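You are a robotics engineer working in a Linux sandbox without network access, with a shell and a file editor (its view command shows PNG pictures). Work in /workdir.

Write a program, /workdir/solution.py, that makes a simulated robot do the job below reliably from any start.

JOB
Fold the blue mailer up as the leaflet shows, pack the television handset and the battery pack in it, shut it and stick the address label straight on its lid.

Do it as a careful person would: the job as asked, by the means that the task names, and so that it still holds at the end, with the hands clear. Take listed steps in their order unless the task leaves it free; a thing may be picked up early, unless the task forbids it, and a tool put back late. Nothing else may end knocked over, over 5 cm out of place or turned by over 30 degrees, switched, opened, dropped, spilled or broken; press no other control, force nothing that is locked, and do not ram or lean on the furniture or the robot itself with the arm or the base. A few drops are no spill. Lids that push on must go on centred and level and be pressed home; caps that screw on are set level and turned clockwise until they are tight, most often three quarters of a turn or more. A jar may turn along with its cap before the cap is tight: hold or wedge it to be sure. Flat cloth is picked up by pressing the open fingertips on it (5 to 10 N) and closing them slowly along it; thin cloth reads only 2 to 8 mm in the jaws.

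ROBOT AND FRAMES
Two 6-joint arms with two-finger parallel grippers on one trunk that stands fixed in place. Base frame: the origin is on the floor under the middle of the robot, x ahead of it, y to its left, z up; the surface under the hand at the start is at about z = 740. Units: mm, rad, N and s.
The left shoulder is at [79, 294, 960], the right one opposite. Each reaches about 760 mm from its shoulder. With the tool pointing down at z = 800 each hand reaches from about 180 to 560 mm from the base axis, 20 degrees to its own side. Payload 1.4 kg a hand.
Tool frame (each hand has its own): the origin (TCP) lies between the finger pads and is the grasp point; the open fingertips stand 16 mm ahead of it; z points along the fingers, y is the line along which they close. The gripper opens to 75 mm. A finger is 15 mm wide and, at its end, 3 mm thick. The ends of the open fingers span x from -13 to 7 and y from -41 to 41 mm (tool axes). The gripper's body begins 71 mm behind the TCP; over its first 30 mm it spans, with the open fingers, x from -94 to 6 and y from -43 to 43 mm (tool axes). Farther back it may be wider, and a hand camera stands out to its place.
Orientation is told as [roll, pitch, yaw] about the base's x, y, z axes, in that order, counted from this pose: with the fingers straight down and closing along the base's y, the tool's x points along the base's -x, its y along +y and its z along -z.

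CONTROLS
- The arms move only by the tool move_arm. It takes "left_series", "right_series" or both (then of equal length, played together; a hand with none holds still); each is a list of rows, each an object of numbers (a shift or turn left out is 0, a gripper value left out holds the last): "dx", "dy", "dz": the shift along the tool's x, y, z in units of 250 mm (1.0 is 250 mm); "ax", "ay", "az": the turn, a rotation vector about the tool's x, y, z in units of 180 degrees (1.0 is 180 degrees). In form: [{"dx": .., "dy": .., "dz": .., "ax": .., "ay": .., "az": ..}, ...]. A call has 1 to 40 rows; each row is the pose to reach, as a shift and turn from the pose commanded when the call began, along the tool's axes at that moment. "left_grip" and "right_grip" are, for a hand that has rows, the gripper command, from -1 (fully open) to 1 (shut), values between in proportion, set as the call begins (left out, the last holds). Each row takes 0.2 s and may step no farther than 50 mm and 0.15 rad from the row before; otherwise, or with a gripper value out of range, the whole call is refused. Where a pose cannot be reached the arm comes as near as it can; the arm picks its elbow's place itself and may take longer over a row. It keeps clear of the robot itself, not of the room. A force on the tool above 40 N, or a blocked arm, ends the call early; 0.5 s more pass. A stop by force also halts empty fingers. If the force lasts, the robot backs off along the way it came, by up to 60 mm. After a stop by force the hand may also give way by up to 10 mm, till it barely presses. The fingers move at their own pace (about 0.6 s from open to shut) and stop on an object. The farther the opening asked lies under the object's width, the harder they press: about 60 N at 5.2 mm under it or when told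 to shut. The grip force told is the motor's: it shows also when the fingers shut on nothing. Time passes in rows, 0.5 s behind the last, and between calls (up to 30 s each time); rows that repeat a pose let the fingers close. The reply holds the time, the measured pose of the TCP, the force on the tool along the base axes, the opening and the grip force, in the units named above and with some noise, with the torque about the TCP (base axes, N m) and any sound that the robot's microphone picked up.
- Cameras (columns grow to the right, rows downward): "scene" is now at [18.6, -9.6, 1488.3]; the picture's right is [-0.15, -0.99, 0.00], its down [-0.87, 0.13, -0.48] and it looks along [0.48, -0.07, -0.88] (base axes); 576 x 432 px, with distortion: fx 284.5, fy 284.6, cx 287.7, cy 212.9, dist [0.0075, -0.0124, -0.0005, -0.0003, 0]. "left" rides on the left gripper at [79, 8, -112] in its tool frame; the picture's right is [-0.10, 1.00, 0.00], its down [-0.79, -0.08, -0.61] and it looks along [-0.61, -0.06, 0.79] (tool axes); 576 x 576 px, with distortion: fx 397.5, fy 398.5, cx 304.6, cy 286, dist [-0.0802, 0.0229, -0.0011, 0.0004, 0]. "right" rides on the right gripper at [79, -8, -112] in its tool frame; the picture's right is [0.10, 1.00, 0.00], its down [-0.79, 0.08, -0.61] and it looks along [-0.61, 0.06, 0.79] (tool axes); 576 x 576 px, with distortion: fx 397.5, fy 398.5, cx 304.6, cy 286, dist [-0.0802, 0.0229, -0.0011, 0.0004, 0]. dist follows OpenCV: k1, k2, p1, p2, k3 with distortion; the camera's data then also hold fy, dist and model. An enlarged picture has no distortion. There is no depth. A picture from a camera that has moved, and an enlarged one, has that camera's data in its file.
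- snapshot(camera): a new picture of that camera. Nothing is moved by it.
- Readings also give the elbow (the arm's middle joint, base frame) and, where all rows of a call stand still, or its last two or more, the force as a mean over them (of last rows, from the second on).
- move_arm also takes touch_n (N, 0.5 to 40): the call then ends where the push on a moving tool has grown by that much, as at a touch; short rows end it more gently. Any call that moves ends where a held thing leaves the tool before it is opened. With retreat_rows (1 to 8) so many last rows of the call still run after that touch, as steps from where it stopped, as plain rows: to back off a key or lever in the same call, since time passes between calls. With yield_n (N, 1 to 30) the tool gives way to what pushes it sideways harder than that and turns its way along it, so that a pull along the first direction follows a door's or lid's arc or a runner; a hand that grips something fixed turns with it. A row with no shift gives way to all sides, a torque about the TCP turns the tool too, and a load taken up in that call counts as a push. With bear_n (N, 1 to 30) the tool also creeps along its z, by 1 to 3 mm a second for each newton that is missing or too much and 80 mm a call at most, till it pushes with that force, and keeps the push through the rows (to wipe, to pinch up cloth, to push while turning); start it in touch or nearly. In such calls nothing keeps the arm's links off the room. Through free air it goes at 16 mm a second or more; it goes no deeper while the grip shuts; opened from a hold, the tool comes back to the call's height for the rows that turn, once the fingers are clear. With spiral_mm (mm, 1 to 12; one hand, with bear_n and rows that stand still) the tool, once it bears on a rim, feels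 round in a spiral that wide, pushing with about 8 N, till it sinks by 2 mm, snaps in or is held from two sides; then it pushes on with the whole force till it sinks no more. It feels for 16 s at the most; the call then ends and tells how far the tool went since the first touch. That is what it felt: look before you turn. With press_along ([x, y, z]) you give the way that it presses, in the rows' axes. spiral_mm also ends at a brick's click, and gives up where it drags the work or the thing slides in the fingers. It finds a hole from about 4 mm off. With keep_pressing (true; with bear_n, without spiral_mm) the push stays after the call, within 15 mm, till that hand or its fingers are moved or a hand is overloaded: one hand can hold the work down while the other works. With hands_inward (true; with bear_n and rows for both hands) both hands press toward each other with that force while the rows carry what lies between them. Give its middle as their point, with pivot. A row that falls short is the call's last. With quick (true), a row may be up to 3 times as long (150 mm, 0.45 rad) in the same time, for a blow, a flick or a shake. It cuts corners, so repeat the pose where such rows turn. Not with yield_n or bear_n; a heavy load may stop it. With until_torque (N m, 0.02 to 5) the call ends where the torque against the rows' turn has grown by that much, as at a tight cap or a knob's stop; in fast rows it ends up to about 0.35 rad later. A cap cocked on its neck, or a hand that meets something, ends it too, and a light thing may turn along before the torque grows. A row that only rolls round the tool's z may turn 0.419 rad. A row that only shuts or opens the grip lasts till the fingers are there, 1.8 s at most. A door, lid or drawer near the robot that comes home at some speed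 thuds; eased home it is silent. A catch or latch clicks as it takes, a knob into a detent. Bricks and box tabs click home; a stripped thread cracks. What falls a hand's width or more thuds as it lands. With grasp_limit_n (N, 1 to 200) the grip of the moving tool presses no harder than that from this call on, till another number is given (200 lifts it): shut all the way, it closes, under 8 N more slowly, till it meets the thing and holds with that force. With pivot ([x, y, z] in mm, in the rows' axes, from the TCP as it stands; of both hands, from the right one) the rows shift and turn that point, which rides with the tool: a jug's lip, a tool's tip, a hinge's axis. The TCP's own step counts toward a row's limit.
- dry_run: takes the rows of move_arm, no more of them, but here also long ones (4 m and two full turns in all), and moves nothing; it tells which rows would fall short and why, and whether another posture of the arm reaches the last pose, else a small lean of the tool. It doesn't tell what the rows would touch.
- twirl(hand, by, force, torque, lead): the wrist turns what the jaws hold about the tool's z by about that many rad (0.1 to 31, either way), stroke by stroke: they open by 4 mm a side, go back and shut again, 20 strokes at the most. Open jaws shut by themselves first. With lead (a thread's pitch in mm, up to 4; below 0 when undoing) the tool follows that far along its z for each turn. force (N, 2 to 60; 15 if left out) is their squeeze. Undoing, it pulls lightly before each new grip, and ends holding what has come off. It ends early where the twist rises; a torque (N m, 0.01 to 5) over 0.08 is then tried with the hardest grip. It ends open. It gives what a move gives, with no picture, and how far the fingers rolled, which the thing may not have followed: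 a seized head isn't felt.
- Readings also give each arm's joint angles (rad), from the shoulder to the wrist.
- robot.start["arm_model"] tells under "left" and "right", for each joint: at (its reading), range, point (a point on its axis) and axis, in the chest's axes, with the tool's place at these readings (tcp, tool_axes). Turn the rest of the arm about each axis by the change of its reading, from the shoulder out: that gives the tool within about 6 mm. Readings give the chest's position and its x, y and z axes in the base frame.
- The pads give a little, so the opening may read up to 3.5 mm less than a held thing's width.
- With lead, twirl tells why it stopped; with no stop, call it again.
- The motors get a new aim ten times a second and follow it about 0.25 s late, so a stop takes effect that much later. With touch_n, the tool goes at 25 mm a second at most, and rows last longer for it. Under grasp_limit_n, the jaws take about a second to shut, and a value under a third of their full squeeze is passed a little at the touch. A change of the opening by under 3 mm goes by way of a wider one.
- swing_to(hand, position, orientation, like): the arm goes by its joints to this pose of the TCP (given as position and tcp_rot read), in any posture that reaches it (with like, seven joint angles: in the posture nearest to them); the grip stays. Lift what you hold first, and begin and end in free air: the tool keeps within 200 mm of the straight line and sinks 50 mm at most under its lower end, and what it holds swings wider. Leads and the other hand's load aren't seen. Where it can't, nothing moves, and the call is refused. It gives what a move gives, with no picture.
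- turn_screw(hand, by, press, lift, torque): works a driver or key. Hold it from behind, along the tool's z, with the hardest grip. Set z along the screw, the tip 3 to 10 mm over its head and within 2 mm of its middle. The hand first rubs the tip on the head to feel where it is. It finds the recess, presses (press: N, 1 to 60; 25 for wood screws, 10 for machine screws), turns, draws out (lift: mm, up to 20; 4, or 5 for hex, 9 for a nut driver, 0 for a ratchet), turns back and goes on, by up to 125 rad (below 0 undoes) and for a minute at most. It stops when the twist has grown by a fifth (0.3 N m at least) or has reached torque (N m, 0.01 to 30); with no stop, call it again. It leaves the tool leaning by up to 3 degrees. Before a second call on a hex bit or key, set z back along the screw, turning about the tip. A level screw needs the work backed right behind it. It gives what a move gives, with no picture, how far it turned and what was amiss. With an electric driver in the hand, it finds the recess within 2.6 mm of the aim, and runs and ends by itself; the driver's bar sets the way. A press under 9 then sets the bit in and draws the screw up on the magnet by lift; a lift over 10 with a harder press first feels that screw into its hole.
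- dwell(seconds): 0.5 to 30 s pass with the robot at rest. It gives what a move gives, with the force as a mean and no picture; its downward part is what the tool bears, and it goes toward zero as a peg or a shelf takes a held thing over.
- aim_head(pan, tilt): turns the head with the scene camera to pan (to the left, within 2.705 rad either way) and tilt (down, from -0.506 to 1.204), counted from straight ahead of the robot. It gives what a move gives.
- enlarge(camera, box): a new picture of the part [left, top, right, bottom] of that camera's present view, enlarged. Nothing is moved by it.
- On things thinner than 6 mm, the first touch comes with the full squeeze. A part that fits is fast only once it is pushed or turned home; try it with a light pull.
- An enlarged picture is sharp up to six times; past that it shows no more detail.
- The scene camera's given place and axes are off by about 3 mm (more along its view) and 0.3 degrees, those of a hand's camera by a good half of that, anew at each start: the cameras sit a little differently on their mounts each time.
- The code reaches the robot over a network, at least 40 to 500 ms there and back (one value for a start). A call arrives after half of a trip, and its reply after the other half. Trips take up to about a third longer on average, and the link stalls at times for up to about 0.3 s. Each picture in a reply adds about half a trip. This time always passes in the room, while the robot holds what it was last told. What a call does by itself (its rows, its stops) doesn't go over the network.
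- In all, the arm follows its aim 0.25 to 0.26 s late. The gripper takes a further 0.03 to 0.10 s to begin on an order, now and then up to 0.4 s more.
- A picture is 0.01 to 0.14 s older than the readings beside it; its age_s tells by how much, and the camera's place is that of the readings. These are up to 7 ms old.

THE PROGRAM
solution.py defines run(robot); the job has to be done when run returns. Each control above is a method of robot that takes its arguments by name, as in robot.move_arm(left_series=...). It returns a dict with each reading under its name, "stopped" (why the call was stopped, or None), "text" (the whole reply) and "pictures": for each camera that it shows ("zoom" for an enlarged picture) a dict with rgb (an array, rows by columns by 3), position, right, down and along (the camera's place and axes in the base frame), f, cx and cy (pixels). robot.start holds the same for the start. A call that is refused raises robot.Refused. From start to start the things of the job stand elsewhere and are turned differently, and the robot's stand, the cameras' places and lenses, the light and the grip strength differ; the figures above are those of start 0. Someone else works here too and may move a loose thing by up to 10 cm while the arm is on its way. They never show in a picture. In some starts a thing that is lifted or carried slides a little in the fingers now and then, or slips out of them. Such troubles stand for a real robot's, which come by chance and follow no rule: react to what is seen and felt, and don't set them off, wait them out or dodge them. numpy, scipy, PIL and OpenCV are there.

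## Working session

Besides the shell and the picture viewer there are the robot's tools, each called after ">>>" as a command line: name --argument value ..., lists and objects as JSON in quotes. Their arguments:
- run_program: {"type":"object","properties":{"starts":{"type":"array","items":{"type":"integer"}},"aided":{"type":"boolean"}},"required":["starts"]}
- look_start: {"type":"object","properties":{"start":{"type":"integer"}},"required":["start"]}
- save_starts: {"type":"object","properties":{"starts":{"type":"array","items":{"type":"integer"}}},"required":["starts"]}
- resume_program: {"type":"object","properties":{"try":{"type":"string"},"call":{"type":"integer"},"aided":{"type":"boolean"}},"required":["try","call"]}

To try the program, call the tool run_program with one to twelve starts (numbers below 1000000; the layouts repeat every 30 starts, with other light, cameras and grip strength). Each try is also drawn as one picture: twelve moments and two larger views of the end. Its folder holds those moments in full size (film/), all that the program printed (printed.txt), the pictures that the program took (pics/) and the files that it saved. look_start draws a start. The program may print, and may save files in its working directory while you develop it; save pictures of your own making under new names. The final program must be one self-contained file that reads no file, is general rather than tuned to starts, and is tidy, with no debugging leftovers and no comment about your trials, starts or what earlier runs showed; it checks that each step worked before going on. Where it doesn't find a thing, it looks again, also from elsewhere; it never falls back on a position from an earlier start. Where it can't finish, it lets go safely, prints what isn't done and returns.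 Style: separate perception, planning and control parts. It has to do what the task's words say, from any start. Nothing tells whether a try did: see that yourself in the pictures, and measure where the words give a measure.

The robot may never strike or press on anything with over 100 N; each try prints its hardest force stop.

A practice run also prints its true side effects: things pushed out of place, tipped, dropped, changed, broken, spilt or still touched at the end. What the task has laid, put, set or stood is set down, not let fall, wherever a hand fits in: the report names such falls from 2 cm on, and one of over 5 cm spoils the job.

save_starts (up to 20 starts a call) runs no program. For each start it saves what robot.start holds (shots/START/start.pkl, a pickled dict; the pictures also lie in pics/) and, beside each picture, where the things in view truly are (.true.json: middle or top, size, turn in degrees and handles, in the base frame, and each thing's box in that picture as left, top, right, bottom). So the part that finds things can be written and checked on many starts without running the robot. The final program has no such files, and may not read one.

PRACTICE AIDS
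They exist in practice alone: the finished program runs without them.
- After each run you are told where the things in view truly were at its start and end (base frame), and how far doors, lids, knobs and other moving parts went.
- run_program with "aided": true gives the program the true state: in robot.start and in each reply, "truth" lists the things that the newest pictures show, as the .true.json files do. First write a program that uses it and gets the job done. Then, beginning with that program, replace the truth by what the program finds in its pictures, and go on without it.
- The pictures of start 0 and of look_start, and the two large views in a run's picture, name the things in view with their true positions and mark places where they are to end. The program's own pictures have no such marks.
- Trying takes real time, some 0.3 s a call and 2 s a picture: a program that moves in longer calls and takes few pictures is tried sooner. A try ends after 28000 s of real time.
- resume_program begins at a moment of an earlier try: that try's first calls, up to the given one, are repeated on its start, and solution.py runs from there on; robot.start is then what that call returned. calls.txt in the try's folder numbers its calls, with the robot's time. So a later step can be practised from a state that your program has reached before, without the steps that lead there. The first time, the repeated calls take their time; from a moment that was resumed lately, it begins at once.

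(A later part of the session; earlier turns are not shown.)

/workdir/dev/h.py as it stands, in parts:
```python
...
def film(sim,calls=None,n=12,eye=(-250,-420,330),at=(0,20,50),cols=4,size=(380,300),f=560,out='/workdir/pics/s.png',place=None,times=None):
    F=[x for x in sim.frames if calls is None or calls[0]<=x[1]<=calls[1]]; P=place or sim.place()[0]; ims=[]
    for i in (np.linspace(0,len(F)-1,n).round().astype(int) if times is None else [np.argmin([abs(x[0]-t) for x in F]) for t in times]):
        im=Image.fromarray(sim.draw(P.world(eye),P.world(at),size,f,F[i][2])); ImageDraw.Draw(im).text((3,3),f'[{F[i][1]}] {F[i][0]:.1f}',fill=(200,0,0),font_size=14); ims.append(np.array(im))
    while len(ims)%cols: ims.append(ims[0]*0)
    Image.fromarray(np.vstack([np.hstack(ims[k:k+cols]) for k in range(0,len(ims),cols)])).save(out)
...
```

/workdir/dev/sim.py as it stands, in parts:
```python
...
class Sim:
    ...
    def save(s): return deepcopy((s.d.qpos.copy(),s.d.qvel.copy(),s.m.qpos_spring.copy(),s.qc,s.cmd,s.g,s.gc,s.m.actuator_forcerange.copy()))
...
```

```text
truly, parts that move: blue mailer left inner wall turns from 90 (shut) to 0 (open) degrees: 0 at the start, 0 to 110.3 on the way, 93.7 at the end; blue mailer front wall turns from 90 (shut) to 0 (open) degrees: 0 at the start, 0 to 139.3 on the way, 83.6 at the end; blue mailer left wall top turns from 90 (shut) to 0 (open) degrees: 0 at the start, 0 to 89.6 on the way, 85.6 at the end; blue mailer right front ear turns from 90 (shut) to 0 (open) degrees: -0 at the start, -9.1 to 149.7 on the way, 89.4 at the end; blue mailer left outer wall turns from 90 (shut) to 0 (open) degrees: -0 at the start, -0.1 to 91.5 on the way, 89.6 at the end; blue mailer left back ear turns from 90 (shut) to 0 (open)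 degrees: 0 at the start, -10.8 to 149 on the way, 89.5 at the end; blue mailer right outer wall turns from 90 (shut) to 0 (open) degrees: -0 at the start, -0.1 to 91.5 on the way, 89.6 at the end; blue mailer right wall top turns from 90 (shut) to 0 (open) degrees: 0 at the start, 0 to 83 on the way, 81.7 at the end
Trying again: stopped in row 2 (left hand): the force on the tool passed its limit at 40 N (the readings are from after the stop); the commanded pose is now the measured one.
Done; the label is 0 degrees off straight.

start 121: the program ran to its end; ended at 1234 s after 522 calls; force stops 0; side effects: none; picture: runs/093_start121/film.png
truly, at the start (base frame, mm): blue mailer middle [341.0, -84.0, 741.0], turned -100.0 degrees; television handset middle [296.0, 227.0, 749.0], turned 150.0 degrees; blue mailer inside top [345.0, -85.0, 743.0], turned -100.0 degrees; battery pack middle [430.0, 250.0, 748.0], turned -5.0 degrees; address label middle [335.0, -378.0, 815.0], turned -108.0 degrees; blue mailer front wall middle [258.0, -70.0, 741.0], turned to 0.0 degrees (shut 90.0, open 0.0); blue mailer right outer wall middle [319.0, -211.0, 741.0], turned to -0.0 degrees (shut 90.0, open 0.0); blue mailer right front ear middle [239.0, -187.0, 741.0], turned to -0.0 degrees (shut 90.0, open 0.0); blue mailer left inner wall middle [373.0, 109.0, 741.0], turned to 0.0 degrees (shut 90.0, open 0.0); blue mailer left wall top middle [368.0, 76.0, 741.0], turned to 0.0 degrees (shut 90.0, open 0.0); blue mailer right wall top middle [314.0, -245.0, 741.0], turned to 0.0 degrees (shut 90.0, open 0.0); blue mailer back wall middle [424.0, -98.0, 741.0], turned to -0.0 degrees (shut 90.0, open 0.0); blue mailer left front ear middle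 [279.0, 47.0, 741.0], turned to -0.0 degrees (shut 90.0, open 0.0); blue mailer right back ear middle [403.0, -215.0, 741.0], turned to 0.0 degrees (shut 90.0, open 0.0); blue mailer left outer wall middle [362.0, 43.0, 741.0], turned to -0.0 degrees (shut 90.0, open 0.0); blue mailer right inner wall middle [308.0, -278.0, 741.0], turned to 0.0 degrees (shut 90.0, open 0.0)
truly, at the end (base frame, mm): blue mailer middle [397.0, 0.0, 741.0], turned -92.0 degrees; address label middle [397.0, -23.0, 802.0], turned -92.0 degrees; label feeder middle [374.0, -391.0, 777.0], turned -108.0 degrees; blue mailer left wall top middle [400.0, 95.0, 803.0], turned to 83.5 degrees (shut 90.0, open 0.0); blue mailer right wall top middle [394.0, -96.0, 803.0], turned to 83.4 degrees (shut 90.0, open 0.0); blue mailer left front ear middle [366.0, 96.0, 773.0], turned to 89.4 degrees (shut 90.0, open 0.0); blue mailer right front ear middle [361.0, -95.0, 773.0], turned to 89.4 degrees (shut 90.0, open 0.0); blue mailer left outer wall middle [400.0, 98.0, 772.0], turned to 89.6 degrees (shut 90.0, open 0.0); blue mailer right outer wall middle [394.0, -99.0, 772.0], turned to 89.6 degrees (shut 90.0, open 0.0); blue mailer left inner wall middle [400.0, 91.0, 773.0], turned to 95.8 degrees (shut 90.0, open 0.0); blue mailer left lid wing middle [400.0, 86.0, 778.0], turned to 91.6 degrees (shut 90.0, open 0.0); blue mailer right inner wall middle [394.0, -92.0, 773.0], turned to 95.9 degrees (shut 90.0, open 0.0); blue mailer right lid wing middle [395.0, -86.0, 778.0], turned to 92.8 degrees (shut 90.0, open 0.0); blue mailer front wall middle [340.0, 1.0, 772.0], turned to 83.9 degrees (shut 90.0, open 0.0); blue mailer lid middle [397.0, 0.0, 800.0], turned to 91.3 degrees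 (shut 90.0, open 0.0); blue mailer tuck flap middle [345.0, 1.0, 771.0], turned to 88.2 degrees (shut 90.0, open 0.0)
truly, parts that move: blue mailer front wall turns from 90 (shut) to 0 (open) degrees: 0 at the start, 0 to 138.5 on the way, 83.9 at the end; blue mailer right outer wall turns from 90 (shut) to 0 (open) degrees: -0 at the start, -0.1 to 91.5 on the way, 89.6 at the end; blue mailer right front ear turns from 90 (shut) to 0 (open) degrees: -0 at the start, -7.5 to 149.7 on the way, 89.4 at the end; blue mailer left inner wall turns from 90 (shut) to 0 (open) degrees: 0 at the start, 0 to 110.5 on the way, 95.8 at the end; blue mailer left wall top turns from 90 (shut) to 0 (open) degrees: 0 at the start, 0 to 91.1 on the way, 83.5 at the end; blue mailer right wall top turns from 90 (shut) to 0 (open) degrees: 0 at the start, 0 to 84.5 on the way, 83.4 at the end; blue mailer back wall turns from 90 (shut) to 0 (open) degrees: -0 at the start, -0 to 145.7 on the way, 91.3 at the end; blue mailer left front ear turns from 90 (shut) to 0 (open) degrees: -0 at the start, -7.5 to 149.8 on the way, 89.4 at the end
Done; the label is 0 degrees off straight.
```

```bash
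cd /workdir; cmp solution.py bak/final_093.py && echo same; ls runs/093_start111 runs/093_start111/pics | head -80; cat runs/093_start111/printed.txt; sed -n '95,255p' runs/093_start111/calls.txt | cut -c1-170
```

```text
same
runs/093_start111:
calls.txt
film
film.png
pics
printed.txt
solution.py

runs/093_start111/pics:
000_left.json
000_left.png
000_right.json
000_right.png
000_scene.json
000_scene.png
003_scene.json
003_scene.png
004_zoom.json
004_zoom.png
006_right.json
006_right.png
007_left.json
007_left.png
010_right.json
010_right.png
011_left.json
011_left.png
013_right.json
013_right.png
014_left.json
014_left.png
017_zoom.json
017_zoom.png
019_zoom.json
019_zoom.png
022_zoom.json
022_zoom.png
024_left.json
024_left.png
027_left.json
027_left.png
036_left.json
036_left.png
039_left.json
039_left.png
051_zoom.json
051_zoom.png
053_zoom.json
053_zoom.png
057_scene.json
057_scene.png
058_zoom.json
058_zoom.png
059_scene.json
059_scene.png
070_scene.json
070_scene.png
071_zoom.json
071_zoom.png
072_scene.json
072_scene.png
081_scene.json
081_scene.png
082_zoom.json
082_zoom.png
084_scene.json
084_scene.png
085_zoom.json
085_zoom.png
087_right.json
087_right.png
088_left.json
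088_left.png
091_right.json
091_right.png
092_left.json
092_left.png
094_right.json
094_right.png
095_left.json
Trying again: stopped in row 17 (left hand): the held thing left the tool; the commanded pose is now the measured one.
Giving up, as the attempts to free the left back ear failed. Not done: fold the tray, pack it, shut it, label it.
95 173.2 s move_arm
96 176.2 s move_arm
97 181.7 s move_arm
98 183.5 s move_arm
99 185.8 s move_arm
100 188.7 s move_arm
101 189.1 s enlarge
102 189.7 s snapshot
103 190.2 s snapshot
104 197.4 s move_arm
105 200.7 s move_arm
106 203.6 s move_arm
107 206.5 s move_arm
108 212.0 s move_arm
109 213.9 s move_arm
110 216.2 s move_arm
111 219.1 s move_arm
112 219.5 s enlarge
113 220.1 s snapshot
114 220.6 s snapshot
115 228.9 s move_arm
116 232.2 s move_arm
117 235.3 s move_arm
118 237.4 s move_arm
119 242.3 s move_arm
120 246.2 s dwell
121 247.7 s move_arm
122 249.7 s move_arm
123 251.2 s move_arm
124 252.7 s move_arm
125 255.0 s move_arm
126 259.3 s move_arm
127 259.6 s enlarge
128 260.2 s snapshot
129 260.8 s snapshot
130 269.5 s move_arm
131 272.6 s move_arm
132 275.8 s move_arm
133 277.3 s move_arm
134 278.8 s move_arm
135 280.2 s move_arm
136 282.5 s move_arm
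137 286.4 s move_arm
138 286.8 s enlarge
139 287.3 s snapshot
140 287.9 s snapshot
141 296.2 s move_arm
142 299.5 s move_arm
143 301.6 s move_arm
144 303.9 s move_arm
145 308.0 s move_arm
146 309.9 s move_arm
147 317.0 s move_arm
148 323.8 s dwell
149 325.8 s move_arm
150 327.6 s move_arm
151 329.1 s move_arm
152 330.6 s move_arm
153 332.9 s move_arm
154 337.2 s move_arm
155 337.6 s enlarge
156 338.2 s snapshot
157 338.7 s snapshot
158 347.2 s move_arm
159 350.3 s move_arm
160 352.0 s move_arm
161 354.2 s move_arm
162 357.9 s move_arm
163 358.3 s enlarge
164 358.9 s snapshot
165 359.4 s snapshot
166 368.8 s move_arm
167 371.7 s move_arm
168 374.6 s move_arm
169 377.1 s move_arm
170 380.4 s move_arm
171 384.4 s move_arm
172 391.0 s move_arm
173 398.1 s move_arm
174 405.0 s dwell
175 407.2 s move_arm
176 409.7 s move_arm
177 414.3 s move_arm
178 414.7 s enlarge
179 415.2 s snapshot
180 415.7 s snapshot
181 424.4 s move_arm
182 427.6 s move_arm
183 429.4 s move_arm
184 431.7 s move_arm
185 435.4 s move_arm
186 435.8 s enlarge
187 436.3 s snapshot
188 436.9 s snapshot
189 444.4 s move_arm
190 447.5 s move_arm
191 450.0 s move_arm
192 454.3 s move_arm
193 456.8 s move_arm
194 459.3 s move_arm
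195 462.6 s move_arm
196 463.0 s enlarge
197 463.6 s snapshot
198 464.1 s snapshot
199 472.0 s move_arm
200 475.1 s move_arm
201 477.6 s move_arm
202 481.6 s move_arm
203 484.1 s move_arm
204 486.6 s move_arm
205 489.9 s move_arm
206 490.2 s enlarge
207 490.8 s snapshot
208 491.4 s snapshot
209 499.6 s move_arm
210 502.7 s move_arm
211 505.2 s move_arm
212 509.3 s move_arm
213 511.7 s move_arm
214 514.2 s move_arm
215 517.5 s move_arm
216 517.9 s enlarge
217 518.5 s snapshot
218 519.0 s snapshot
219 526.2 s move_arm
220 529.2 s move_arm
221 531.7 s move_arm
222 535.8 s move_arm
223 538.3 s move_arm
224 540.8 s move_arm
225 544.1 s move_arm
226 544.5 s enlarge
227 545.2 s snapshot
228 545.7 s snapshot
229 554.0 s move_arm
230 557.1 s move_arm
231 559.7 s move_arm
232 563.8 s move_arm
233 566.3 s move_arm
234 568.8 s move_arm
235 572.1 s move_arm
236 572.5 s enlarge
237 573.0 s snapshot
238 573.5 s snapshot
239 581.5 s move_arm
240 584.6 s move_arm
241 587.1 s move_arm
242 591.3 s move_arm
243 593.8 s move_arm
244 596.3 s move_arm
245 599.6 s move_arm
246 600.0 s enlarge
247 600.7 s snapshot
248 601.3 s snapshot
249 606.8 s move_arm
250 608.5 s move_arm
251 611.2 s move_arm
```

View /workdir/runs/093_start111/film.png

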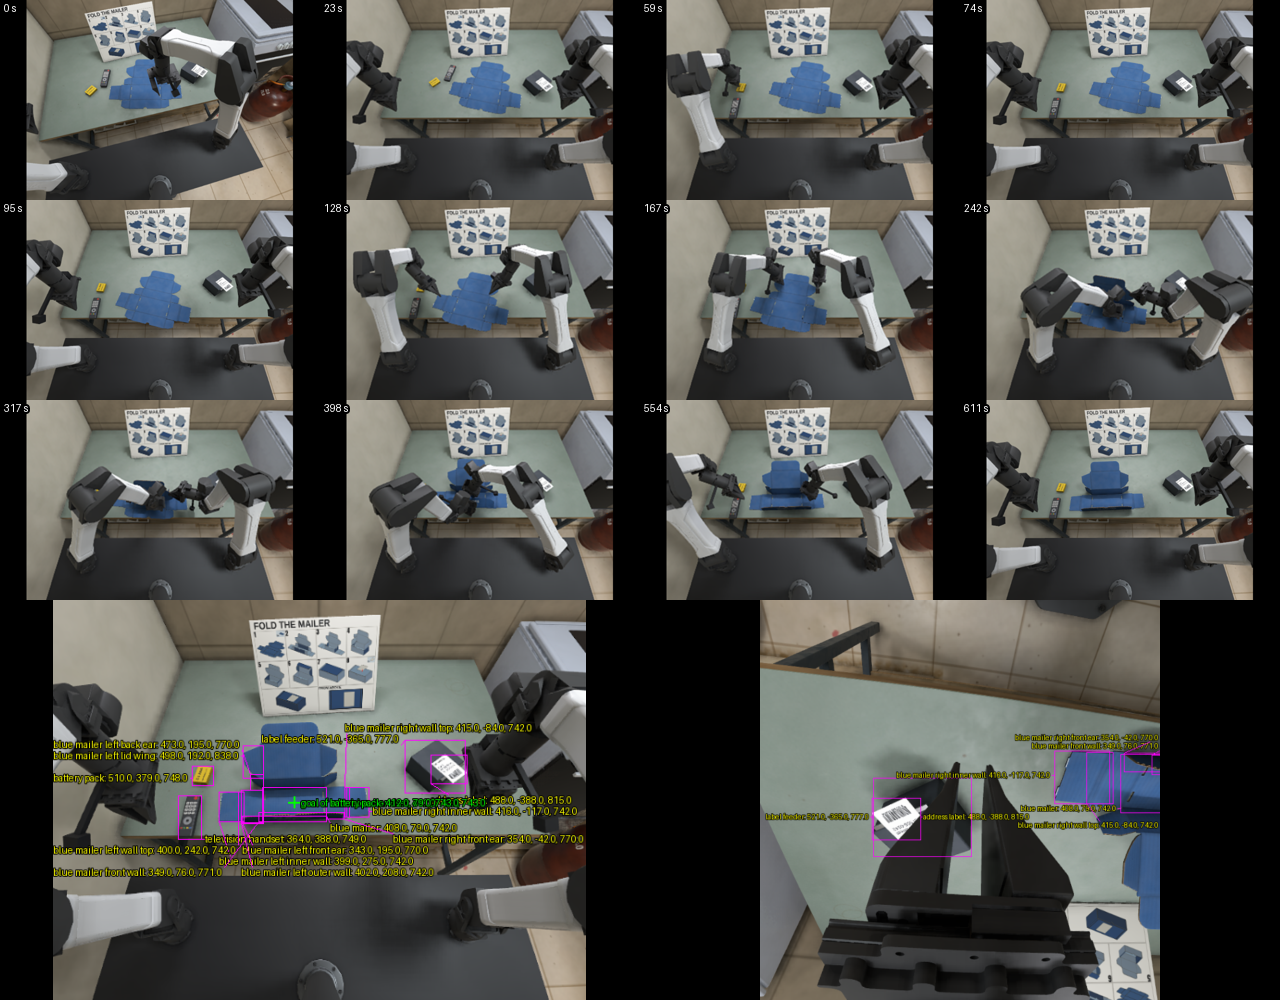

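```bash
cd /workdir; sed -n '/^def behind_ear/,/^def /p;/^def on_ear/,/^def /p;/^def on_wing/,/^def /p' src/c_planning.py; sed -n '/    def look/,/^    def /p;/    def crease(/,/^    def /p' src/e_job.py; cat src/b_tray.py | sed -n '1,200p'; grep -n "WALL_STOP =" src/*.py
```

```text
def on_wing(mailer, wall, lid=0.0, load=1.0, wing=0.0):
    """The right fingers shut on the right wing, holding the back wall and the lid at two angles."""
    wing = max(wing, np.interp(wall, (0, 70), (48, 20)))
    frame, shift = panel_frames({"back": wall, "lid": lid, ("wing", RIGHT): wing})["wing", RIGHT]
    axes = frame @ turn(UP, 8) @ tool(-V, 90, -U)
    tip = frame @ vec(109, 176, CARD / 2) + shift
    moment = crease_moment("back", wall, mailer.angles["back"]) + 1
    moment += np.interp(wall, (WALL_STOP - 10, WALL_STOP + 7), (0, 200))
    force = (moment + crease_moment("lid", -lid, -mailer.angles["lid"])) / 61
    line = folded({"back": wall}, "back", (tip[0], 54 + moment / force, CARD / 2))
    return mailer.way(line, axes, force * load * turn(U, wall) @ UP, TIP + (line - tip) @ axes)


def tipping(mailer, angle):
def behind_ear(mailer, side, angle, load=1.0, clear=0.0):
    """The fingers under the lid's wing, pushing a back ear forward; its wall gives a little."""
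    ear = ("back ear", side)
    wall = np.interp(angle - mailer.angles[ear], (0, 20), (mailer.angles["back"], 93))
    return mailer.bent({"back": wall}).push(ear, (side * 133, 76), angle, tool(-V, 58, -side * U), load, clear)


def on_ear(mailer, wall, side, angle):
def on_ear(mailer, wall, side, angle):
    """The fingers shut on an ear from above, holding it at an angle and its wall near upright."""
    back, lean, upright = (1, 32, 88) if wall == "back" else (-1, 0, 85)
    stand = np.interp(angle, (20, 100), (mailer.angles[wall], upright))
    frame, shift = panel_frames({wall: stand, (wall + " ear", side): angle})[wall + " ear", side]
    camera, ahead = side * back * U, -back * V
    axes = turn(UP, -side * back * lean) @ np.column_stack([camera, np.cross(ahead, camera), ahead])
    return mailer.way(frame @ vec(side * (127 - 2 * back), back * 83, CARD / 2) + shift, frame @ axes)


def at_side_wall(side, forward=4.0, inward=4.0):
    def crease(self, side):
        """Push harder if a fold has not gone all the way; hold it, easing off as the crease gives."""
        hand = self.hands[side]
        way = hand.way
        for _ in range(2):
            if (way.point - hand.point(way.at)) @ unit(way.force) > 4:
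                hand.learn_lead()
                self.go({side: [way.moved(force=way.force, rows=4)]})
        self.go({side: [way.moved(force=0.9 * way.force, rows=30)]})
        self.body.wait(6)

    def pry(self, side, name, edge, axes, holder, top):
    def look(self, expected):
        """Find the mailer's place and angles with the head and the free hands; give the head's picture."""
        guesses = [self.mailer.angles, {**self.mailer.angles, **expected}]
        known = held_by(self.locked)
        if self.holder:
            known["wing", self.holder] = self.mailer.angles["wing", self.holder]
        for reach in (0, 60, 90):
            sides, before = self.withdraw(), self.mailer.place
            corners = np.vstack([Shape(before, angles).corners for angles in guesses])
            margins = (40 + 1.5 * reach) * np.array([(1, 1, 1), (1, -1, 1), (-1, 1, 0), (-1, -1, 0)])
            pictures = [self.eyes.scene(np.vstack(corners + margins[:, None]))] + list(map(self.eyes.hand, sides))
            place, angles, agreement = MailerFit(pictures, before, guesses, known).solve(reach)
            DEV.get("seen", lambda *_: 0)(self, pictures, expected, place, angles, agreement)  # DEV
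            if agreement > 0.6:
                self.mailer = Mailer(place, angles)
            if agreement > 0.88 and place.distance(before) < 30:
                break
        if agreement <= 0.6:
            raise Setback("the mailer is not in view")
        DEV.get("mend", lambda *_: 0)(self)  # DEV
        return pictures[0]

    # ---- finding the loose things ----

    def locate(self, thing):


# ======================================================================================
# Perception: the place of the mailer and the angles of its creases
# ======================================================================================

NAMES = list(PANELS)
DIRECTIONS = 12             # in which edges are looked for
EDGE_FLOOR = 0.3            # the strength below which a missing edge counts against a fit


def _panel_map():
    """The number of the panel at each mm of the flat blank."""
    numbers = np.full((600, 600), -1, np.int32)
    for index, panel in enumerate(PANELS.values()):
        cv2.fillPoly(numbers, [np.round((panel.outline[:, 1::-1] + 300) * 16).astype(np.int32)], index, shift=4)
    return numbers


def _edge_pieces():
    """Short pieces of the panels' edges: their panels, their two ends and how well they show."""
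    owners, ends, weights = [], [], []
    for index, (name, panel) in enumerate(PANELS.items()):
        for a, b in zip(panel.outline, np.roll(panel.outline, -1, 0)):
            cuts = np.linspace(a, b, int(np.ceil(np.linalg.norm(b - a) / 11)) + 1)
            for pair in zip(cuts, cuts[1:]):
                u, v, _ = (np.mean(pair, 0) + 1.2 * np.cross(unit(b - a), UP) + 300).round().astype(int)
                neighbour = NAMES[PANEL_MAP[u, v]] if PANEL_MAP[u, v] >= 0 else name
                if PANELS[neighbour].parent != name:
                    owners.append(index)
                    ends.append(pair)
                    weights.append(0.5 if neighbour == panel.parent else 1.0)
    return np.array(owners), np.array(ends), np.array(weights)


PANEL_MAP = _panel_map()
PIECE_OWNERS, PIECE_ENDS, PIECE_WEIGHTS = _edge_pieces()
CORNER_OWNERS = np.concatenate([[index] * len(panel.outline) for index, panel in enumerate(PANELS.values())])
CORNERS = np.vstack([panel.outline for panel in PANELS.values()])
CORNER_SPLITS = np.flatnonzero(np.diff(CORNER_OWNERS)) + 1


class Shape:
    """The mailer at a place and with its creases at some angles, in the base frame."""

    def __init__(self, place, angles):
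        frames = panel_frames(angles)
        self.axes = place.axes @ np.array([frames[name][0] for name in NAMES])
        self.shifts = place.world([frames[name][1] for name in NAMES])
        self.corners = (self.axes[CORNER_OWNERS] @ CORNERS[..., None])[..., 0] + self.shifts[CORNER_OWNERS]
        self.ends = PIECE_ENDS @ self.axes[PIECE_OWNERS].transpose(0, 2, 1) + self.shifts[PIECE_OWNERS, None]

    def hidden(self, eye):
        """Which pieces of the edges are behind panels, as seen from a point."""
        eyes = (eye - self.shifts)[:, None] @ self.axes
        rays = (self.ends.mean(1) - eye) @ self.axes
        share = (CARD / 2 - eyes[..., 2]) / (rays[..., 2] + 1e-9)
        u, v = (np.clip(eyes[..., i] + share * rays[..., i] + 300.5, 0, 599).astype(int) for i in range(2))
        before = (share > 0) & ((1 - share) * np.abs(rays[..., 2]) > 1.0)
        return (before & (PANEL_MAP[u, v] == np.arange(len(NAMES))[:, None])).any(0)


class Evidence:
    """What one picture says of where card is, and of where edges are."""

    def __init__(self, picture):
        self.picture = picture
        self.scale = picture.focal[0] / np.linalg.norm(picture.position - vec(400, 0, TABLE + 40))
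        card = ramp(picture.blue, 0.25, 0.55)
        dark = ramp(picture.light, 0.75, 0.5) * ramp(picture.green, -0.03, -0.08)
        unknown = cv2.morphologyEx(np.maximum(dark, picture.hand_mask()) * (1 - card),
                                   cv2.MORPH_OPEN, np.ones((5, 5)))
        unknown = cv2.dilate(unknown, np.ones((5, 5)))
        self.card = cv2.resize((2 * card - 1) * (1 - unknown), None, fx=0.5, fy=0.5, interpolation=cv2.INTER_AREA)
        self.table = (self.card < -0.5) & (cv2.resize(np.abs(picture.green), self.card.shape[::-1]) < 0.06)
        self.edges = np.vstack([(layer - EDGE_FLOOR) * (1 - unknown) for layer in self._edge_layers()])

    def _edge_layers(self):
        """For each direction, from 0 to 1, how strong an edge runs along it."""
        colours = np.log(self.picture.rgb + 10)
        dx, dy = (cv2.Sobel(colours, -1, *order, scale=1 / 8) for order in ((1, 0), (0, 1)))
        xx, xy, yy = (cv2.GaussianBlur((a * b).mean(2), (0, 0), 1.2) for a, b in ((dx, dx), (dx, dy), (dy, dy)))
        for angle in np.arange(DIRECTIONS) * 360 / DIRECTIONS:
            across = np.sqrt(np.maximum(np.float32(cos(angle)) * (yy - xx) - np.float32(2 * sin(angle)) * xy, 0))
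            keen = (across ** 2 / (np.hypot(yy - xx, 2 * xy) + 1e-9)) ** 2
            strength = keen * across / (across + 0.025)
            yield cv2.GaussianBlur(strength, (0, 0), 1.0)

    def outline(self, shape, picture):
        """The pixels of the card's layer that a shape covers."""
        mask = np.zeros(self.card.shape, np.uint8)
        for corners in np.split(np.round(picture.project(shape.corners) * 8 - 4).astype(np.int32), CORNER_SPLITS):
            cv2.fillConvexPoly(mask, corners, 1, shift=4)
        return mask

    def area(self, mask):
        """By how many square mm card outweighs what is not card, under a mask."""
        return cv2.mean(self.card, mask)[0] * cv2.countNonZero(mask) * 4 / self.scale ** 2

    def agreement(self, shape):
        """From 0 to 1, how much of the card at and round a shape the shape accounts for."""
        mask = self.outline(shape, self.picture)
        card = (self.card > 0.5) & (cv2.dilate(mask, np.ones((25, 25))) > 0)
        return (card & (mask > 0)).sum() / max((card | (mask > 0) & self.table).sum(), 1)

    def score(self, shape, tilt):
        """How well a shape agrees with the picture, if the camera is turned a little."""
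        picture = self.picture.moved(np.r_[0, 0, 0, self.picture.axes @ np.radians(tilt)])
        area = self.area(self.outline(shape, picture))
        ends = picture.project(shape.ends)
        middles, runs = ends.mean(1), ends[:, 1] - ends[:, 0]
        shown = ((middles > 1) & (middles < picture.size - 2)).all(1) & ~shape.hidden(picture.position)
        layer = np.round(np.arctan2(runs[:, 1], runs[:, 0]) * DIRECTIONS / np.pi) % DIRECTIONS
        middles[:, 1] += layer * picture.size[1]
        strengths = np.where(shown, picture.sample(self.edges, middles[None])[0], 0)
        return area / 6 + strengths @ (PIECE_WEIGHTS * np.hypot(*runs.T)) / self.scale


CREASES = ["back", "lid", "front", "flap"] + [(part, side) for part in (
    "outer", "inner", "wing", "front ear", "back ear") for side in SIDES]
RANGES = {"back": (0, 104), "lid": (-58, 100), "front": (0, 104), "flap": (-8, 112), "outer": (0, 104),
          "inner": (0, 184), "wing": (0, 108), "front ear": (-24, 112), "back ear": (-24, 112)}
LEAST, MOST = np.transpose([RANGES[name if name in RANGES else name[0]] for name in CREASES])
LINKED = [("back", "lid"), ("lid", "flap")] + [(("outer", side), ("inner", side)) for side in SIDES]


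def held_by(locked):
    """The angles of the creases that the locked side walls hold square."""
    names = [(part, side) for part in ("outer", "top", "inner", "front ear", "back ear") for side in locked]
    return dict.fromkeys(names + ["front", "back"] * (len(locked) == len(SIDES)), 90.0)


def pack_angles(angles):
    """The angles as unknowns of a fit; the two creases at a side wall's top count as one."""
    return vec(*(angles[name] + (angles["top", name[1]] if name[0] == "inner" else 0) for name in CREASES))


def unpack_angles(values):
    angles = dict(zip(CREASES, values.tolist()))
    for side in SIDES:
        angles["top", side] = angles["inner", side] = angles["inner", side] / 2
    return angles


class MailerFit:
    """Finds the mailer in pictures (the head's first) from a place and guesses of its angles.

    The unknowns are the place, the angles that are not known, and a small turn of each hand's camera.
    """
    ANGLES = slice(3, 3 + len(CREASES))

    def __init__(self, pictures, place, guesses, known):
        self.views = [Evidence(picture) for picture in pictures]
        self.guesses = np.array([pack_angles(angles | known) for angles in guesses])
        self.creases = [names for names in [(name,) for name in CREASES] + LINKED if not known.keys() & names]
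        tilts = np.zeros(3 * len(pictures) - 3)
        self.count = self.ANGLES.stop + len(tilts)
        starts = [np.r_[place.x, place.y, place.yaw, guess, tilts] for guess in self.guesses]
        self.values = max(starts, key=self.score)

    def score(self, values):
        shape = Shape(Place(*values[:3]), unpack_angles(values[self.ANGLES]))
        tilts = np.r_[0, 0, 0, values[self.ANGLES.stop:]].reshape(-1, 3)
        surprise = np.abs(values[self.ANGLES] - self.guesses).min(0)
        excess = np.abs(values[self.ANGLES] - values[self.ANGLES].clip(LEAST, MOST))
        return (sum(view.score(shape, tilt) for view, tilt in zip(self.views, tilts))
                - (22 * surprise / (surprise + 25) + 4 * excess).sum() - 6 * (tilts ** 2).sum())

    def move(self, *names):
        """A unit change of one crease, which a second one may undo."""
        change = np.zeros(self.count)
        change[[3 + CREASES.index(name) for name in names]] = (1, -1)[:len(names)]
        return change

    def shift(self, reach):
        """Search within some mm of the place, by the head's picture alone."""
        view, angles = self.views[0], unpack_angles(self.values[self.ANGLES])

        def overlap(place):
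            return view.area(view.outline(Shape(Place(*place), angles), view.picture))

        start = max((self.values[:3] + (x, y, 0) for x in (0, -reach, reach) for y in (0, -reach, reach)), key=overlap)
        found = np.r_[climb(overlap, start, np.diag([16, 16, 8.0]), 4)[0], self.values[3:]]
        self.values = max((self.values, found), key=self.score)

    def aim(self):
        steps = np.eye(self.count)[self.ANGLES.stop:] * 0.6
        self.values = climb(self.score, self.values, steps, 1)[0]

    def scan(self):
        """Try each crease through its whole range, and each of the guesses for it."""
        for names in self.creases:
            move, index = self.move(*names), CREASES.index(names[0])
            angles = np.r_[np.arange(LEAST[index], MOST[index] + 1, 6), self.guesses[:, index], self.values[3 + index]]
            self.values = max((self.values + move * (a - self.values[3 + index]) for a in angles), key=self.score)

    def refine(self, rounds):
        eye = np.eye(self.count)
        steps = np.vstack([eye[:3] * vec(2, 2, 0.8)[:, None], eye[self.ANGLES.stop:] * 0.3]
                          + [3 * self.move(*names) for names in self.creases])
src/c_planning.py:26:WALL_STOP = 139.0           # how far a wall folds before its ears meet the card
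```

```bash
cd /workdir; python3 - <<'EOF'
from PIL import Image
import glob
d='runs/093_start111/pics/'
fs=[sorted(glob.glob(d+f'{n:03d}_*.png'))[0] for n in (155,156,157,186,187,188,246,247,248)]
print(fs)
S=Image.new('RGB',(1500,1500))
for i,f in enumerate(fs):
    im=Image.open(f); im.thumbnail((500,500)); S.paste(im,(i%3*500,i//3*500))
S.save('pics/s111.png')
S=Image.new('RGB',(1600,900))
for i,n in enumerate(range(110,122)):
    im=Image.open(f'runs/093_start{n}/film.png').crop((160,640,500,900)).resize((400,300)); S.paste(im,(i%4*400,i//4*300))
S.save('pics/ends093.png')
EOF
```

```text
Traceback (most recent call last):
  File "<stdin>", line 4, in <module>
IndexError: list index out of range
```

View /workdir/pics/s111.png

```text
The path /workdir/pics/s111.png does not exist. Please provide a valid path.
```

```bash
cd /workdir; ls runs/093_start111/pics/*.png | tail -36 | xargs -n1 basename | tr '\n' ' '; python3 - <<'EOF'
from PIL import Image
import glob
d='runs/093_start111/pics/'
A=sorted(glob.glob(d+'*.png'))
def near(n): return [f for f in A if n<=int(f.split('/')[-1][:3])<=n+3][:3]
fs=near(137)+near(154)+near(245)
print(fs)
S=Image.new('RGB',(1500,1500))
for i,f in enumerate(fs):
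    im=Image.open(f); im.thumbnail((500,500)); S.paste(im,(i%3*500,i//3*500))
S.save('pics/s111.png')
S=Image.new('RGB',(1600,900))
for i,n in enumerate(range(110,122)):
    im=Image.open(f'runs/093_start{n}/film.png').crop((160,640,500,900)).resize((400,300)); S.paste(im,(i%4*400,i//4*300))
S.save('pics/ends093.png')
EOF
grep -n -A22 "    def push(" src/c_planning.py src/a_geometry.py | cut -d- -f3- ; sed -n '/^def crease_moment/,/^def /p;/^def rest_after/,/^def /p' src/c_planning.py src/a_geometry.py; sed -n '200,230p' src/b_tray.py; grep -h "back wall turns" -r /dev/null
```

```text
155_zoom.png 156_right.png 157_left.png 167_zoom.png 168_right.png 169_left.png 187_zoom.png 188_right.png 189_left.png 196_zoom.png 197_right.png 198_left.png 213_zoom.png 214_right.png 215_left.png 222_zoom.png 223_right.png 224_left.png 233_zoom.png 234_right.png 235_left.png 244_zoom.png 245_right.png 246_left.png 255_zoom.png 256_right.png 257_left.png 266_zoom.png 267_right.png 268_left.png 277_zoom.png 278_right.png 279_left.png 288_zoom.png 289_right.png 290_left.png ['runs/093_start111/pics/137_zoom.png', 'runs/093_start111/pics/138_right.png', 'runs/093_start111/pics/139_left.png', 'runs/093_start111/pics/155_zoom.png', 'runs/093_start111/pics/156_right.png', 'runs/093_start111/pics/157_left.png', 'runs/093_start111/pics/245_right.png', 'runs/093_start111/pics/246_left.png']
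src/c_planning.py:107:    def push(self, name, point, angle, axes, load=1.0, clear=0.0, at=None):
        """The fingers on the outside of a panel (`clear` mm off it), folding it to an angle."""
        frame, shift = panel_frames({**self.angles, name: angle})[name]
        flat = vec(*point, -clear)
        force = load * crease_moment(name, angle, self.angles[name]) / lever_of(name, point)
        normal = frame @ UP
        return self.way(frame @ flat + shift, axes, normal * force,
                        leading(axes, normal) if at is None else at)

    def push_edge(self, name, edge, angle, axes, thrust, overlap=0.0, gap=0.0, load=1.0):
        """A finger's back on a panel's free edge, thrusting it toward its crease as it rises.

        The finger reaches `overlap` mm past the edge; once the panel leans away from the finger,
        it is the tip that pushes, on the panel's face.
        """
        frame = panel_frames({**self.angles, name: angle})[name][0]
        flat_inward = np.cross(PANELS[name].axis, UP)
        inward, normal = frame @ flat_inward, frame @ UP
        ahead = np.sign(flat_inward @ axes[:, 1])
        tip = leading(axes, flat_inward) + vec(0, ahead * gap / 2, 0)
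        shaft = unit(vec(0, ahead * 0.19, -1))
        if normal @ axes @ shaft < 0:
            return self.push(name, edge + flat_inward[:2] * overlap, angle, axes, load, at=tip)
def rest_after(angle):
    """The angle to which a crease springs back after a brief fold."""
    return 0.55 * (angle - CREASE_GIVES)


def crease_moment(name, angle, rest):
def crease_moment(name, angle, rest):
    """What a crease pushes back with (N mm): a spring up to its farthest fold, then it gives."""
    farthest = CREASE_GIVES + max(rest / 0.55, rest)
    share = np.clip((angle - rest) / (farthest - rest), 0, 1)
    return crease_length(name) * share * CREASE_MOMENT


@dataclass
class Mailer:
    place: Place
    angles: dict

    def way(self, point, axes, force=(0, 0, 0), at=TIP, rows=1):
        """A way given in the mailer's frame."""
        frame = self.place.axes
        return Way(self.place.world(point), frame @ axes, frame @ vec(*force), vec(*at), rows)

    def bent(self, changes):
        return Mailer(self.place, {**self.angles, **changes})

    def slope(self, name, edge):
        """How far a panel's free edge has risen from the table, as an angle."""
        rise = folded(self.angles, name, (*edge, 0))[2] / lever_of(name, edge)
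        return np.degrees(np.arcsin(np.clip(rise, 0, 1)))

    def push(self, name, point, angle, axes, load=1.0, clear=0.0, at=None):
        """The fingers on the outside of a panel (`clear` mm off it), folding it to an angle."""
        frame, shift = panel_frames({**self.angles, name: angle})[name]
        flat = vec(*point, -clear)
        force = load * crease_moment(name, angle, self.angles[name]) / lever_of(name, point)
        normal = frame @ UP
        return self.way(frame @ flat + shift, axes, normal * force,
                        leading(axes, normal) if at is None else at)

    def push_edge(self, name, edge, angle, axes, thrust, overlap=0.0, gap=0.0, load=1.0):
        """A finger's back on a panel's free edge, thrusting it toward its crease as it rises.

        The finger reaches `overlap` mm past the edge; once the panel leans away from the finger,
        it is the tip that pushes, on the panel's face.
        """
        frame = panel_frames({**self.angles, name: angle})[name][0]
        flat_inward = np.cross(PANELS[name].axis, UP)
        inward, normal = frame @ flat_inward, frame @ UP
        ahead = np.sign(flat_inward @ axes[:, 1])
        tip = leading(axes, flat_inward) + vec(0, ahead * gap / 2, 0)
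        shaft = unit(vec(0, ahead * 0.19, -1))
        if normal @ axes @ shaft < 0:
            return self.push(name, edge + flat_inward[:2] * overlap, angle, axes, load, at=tip)
        way = self.push(name, edge, angle, axes, load, at=tip + shaft * overlap)
        thrust *= min(normal @ axes @ shaft * 2, 1)
        return way.moved(force=way.force + self.place.axes @ inward * thrust)


def heading(degrees):
                          + [3 * self.move(*names) for names in self.creases])
        self.values = climb(self.score, self.values, steps, rounds)[0]

    def solve(self, reach):
        """The place, the angles, and how well they agree with the head's picture."""
        self.shift(reach)
        self.aim()
        for rounds in (1, 3):
            self.scan()
            self.refine(rounds)
        place, angles = Place(*self.values[:3]), unpack_angles(self.values[self.ANGLES])
        return place, angles, self.views[0].agreement(Shape(place, angles))


def share_inside(picture, place, thing):
    """How much of a thing's top shows in the open tray."""
    view = TopView(picture, CARD + thing.top, 2.0, place.origin[:2] - 130, place.origin[:2] + 130)
    u, v, _ = np.abs(place.local(view.points)).transpose(2, 0, 1)
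    yellow = (view.green > 0.3) & (view.blue < -0.6)
    grey = (view.blue < 0.45) & ~yellow
    shown = cv2.morphologyEx(np.uint8(yellow if thing is BATTERY else grey), cv2.MORPH_OPEN, np.ones((5, 5)))
    return shown[(u < 90) & (v < 53)].sum() * 4 / (thing.length * thing.width)


def label_on_lid(picture, place, height):
    """The label's place in the frame of the shut mailer, its yaw being its skew; None if it is not there."""
    u, v = np.mgrid[-95:96.0, -58:59.0]
    pixels = picture.project(place.world(np.dstack([u, v, np.full(u.shape, height)])))
    paper = (picture.sample(picture.blue, pixels) < 0.5) & (picture.sample(picture.light, pixels) > 0.75)
    paper &= (np.abs(u) < 88) & (np.abs(v) < 52)
    paper = cv2.morphologyEx(np.uint8(paper), cv2.MORPH_OPEN, np.ones((3, 3)))
```

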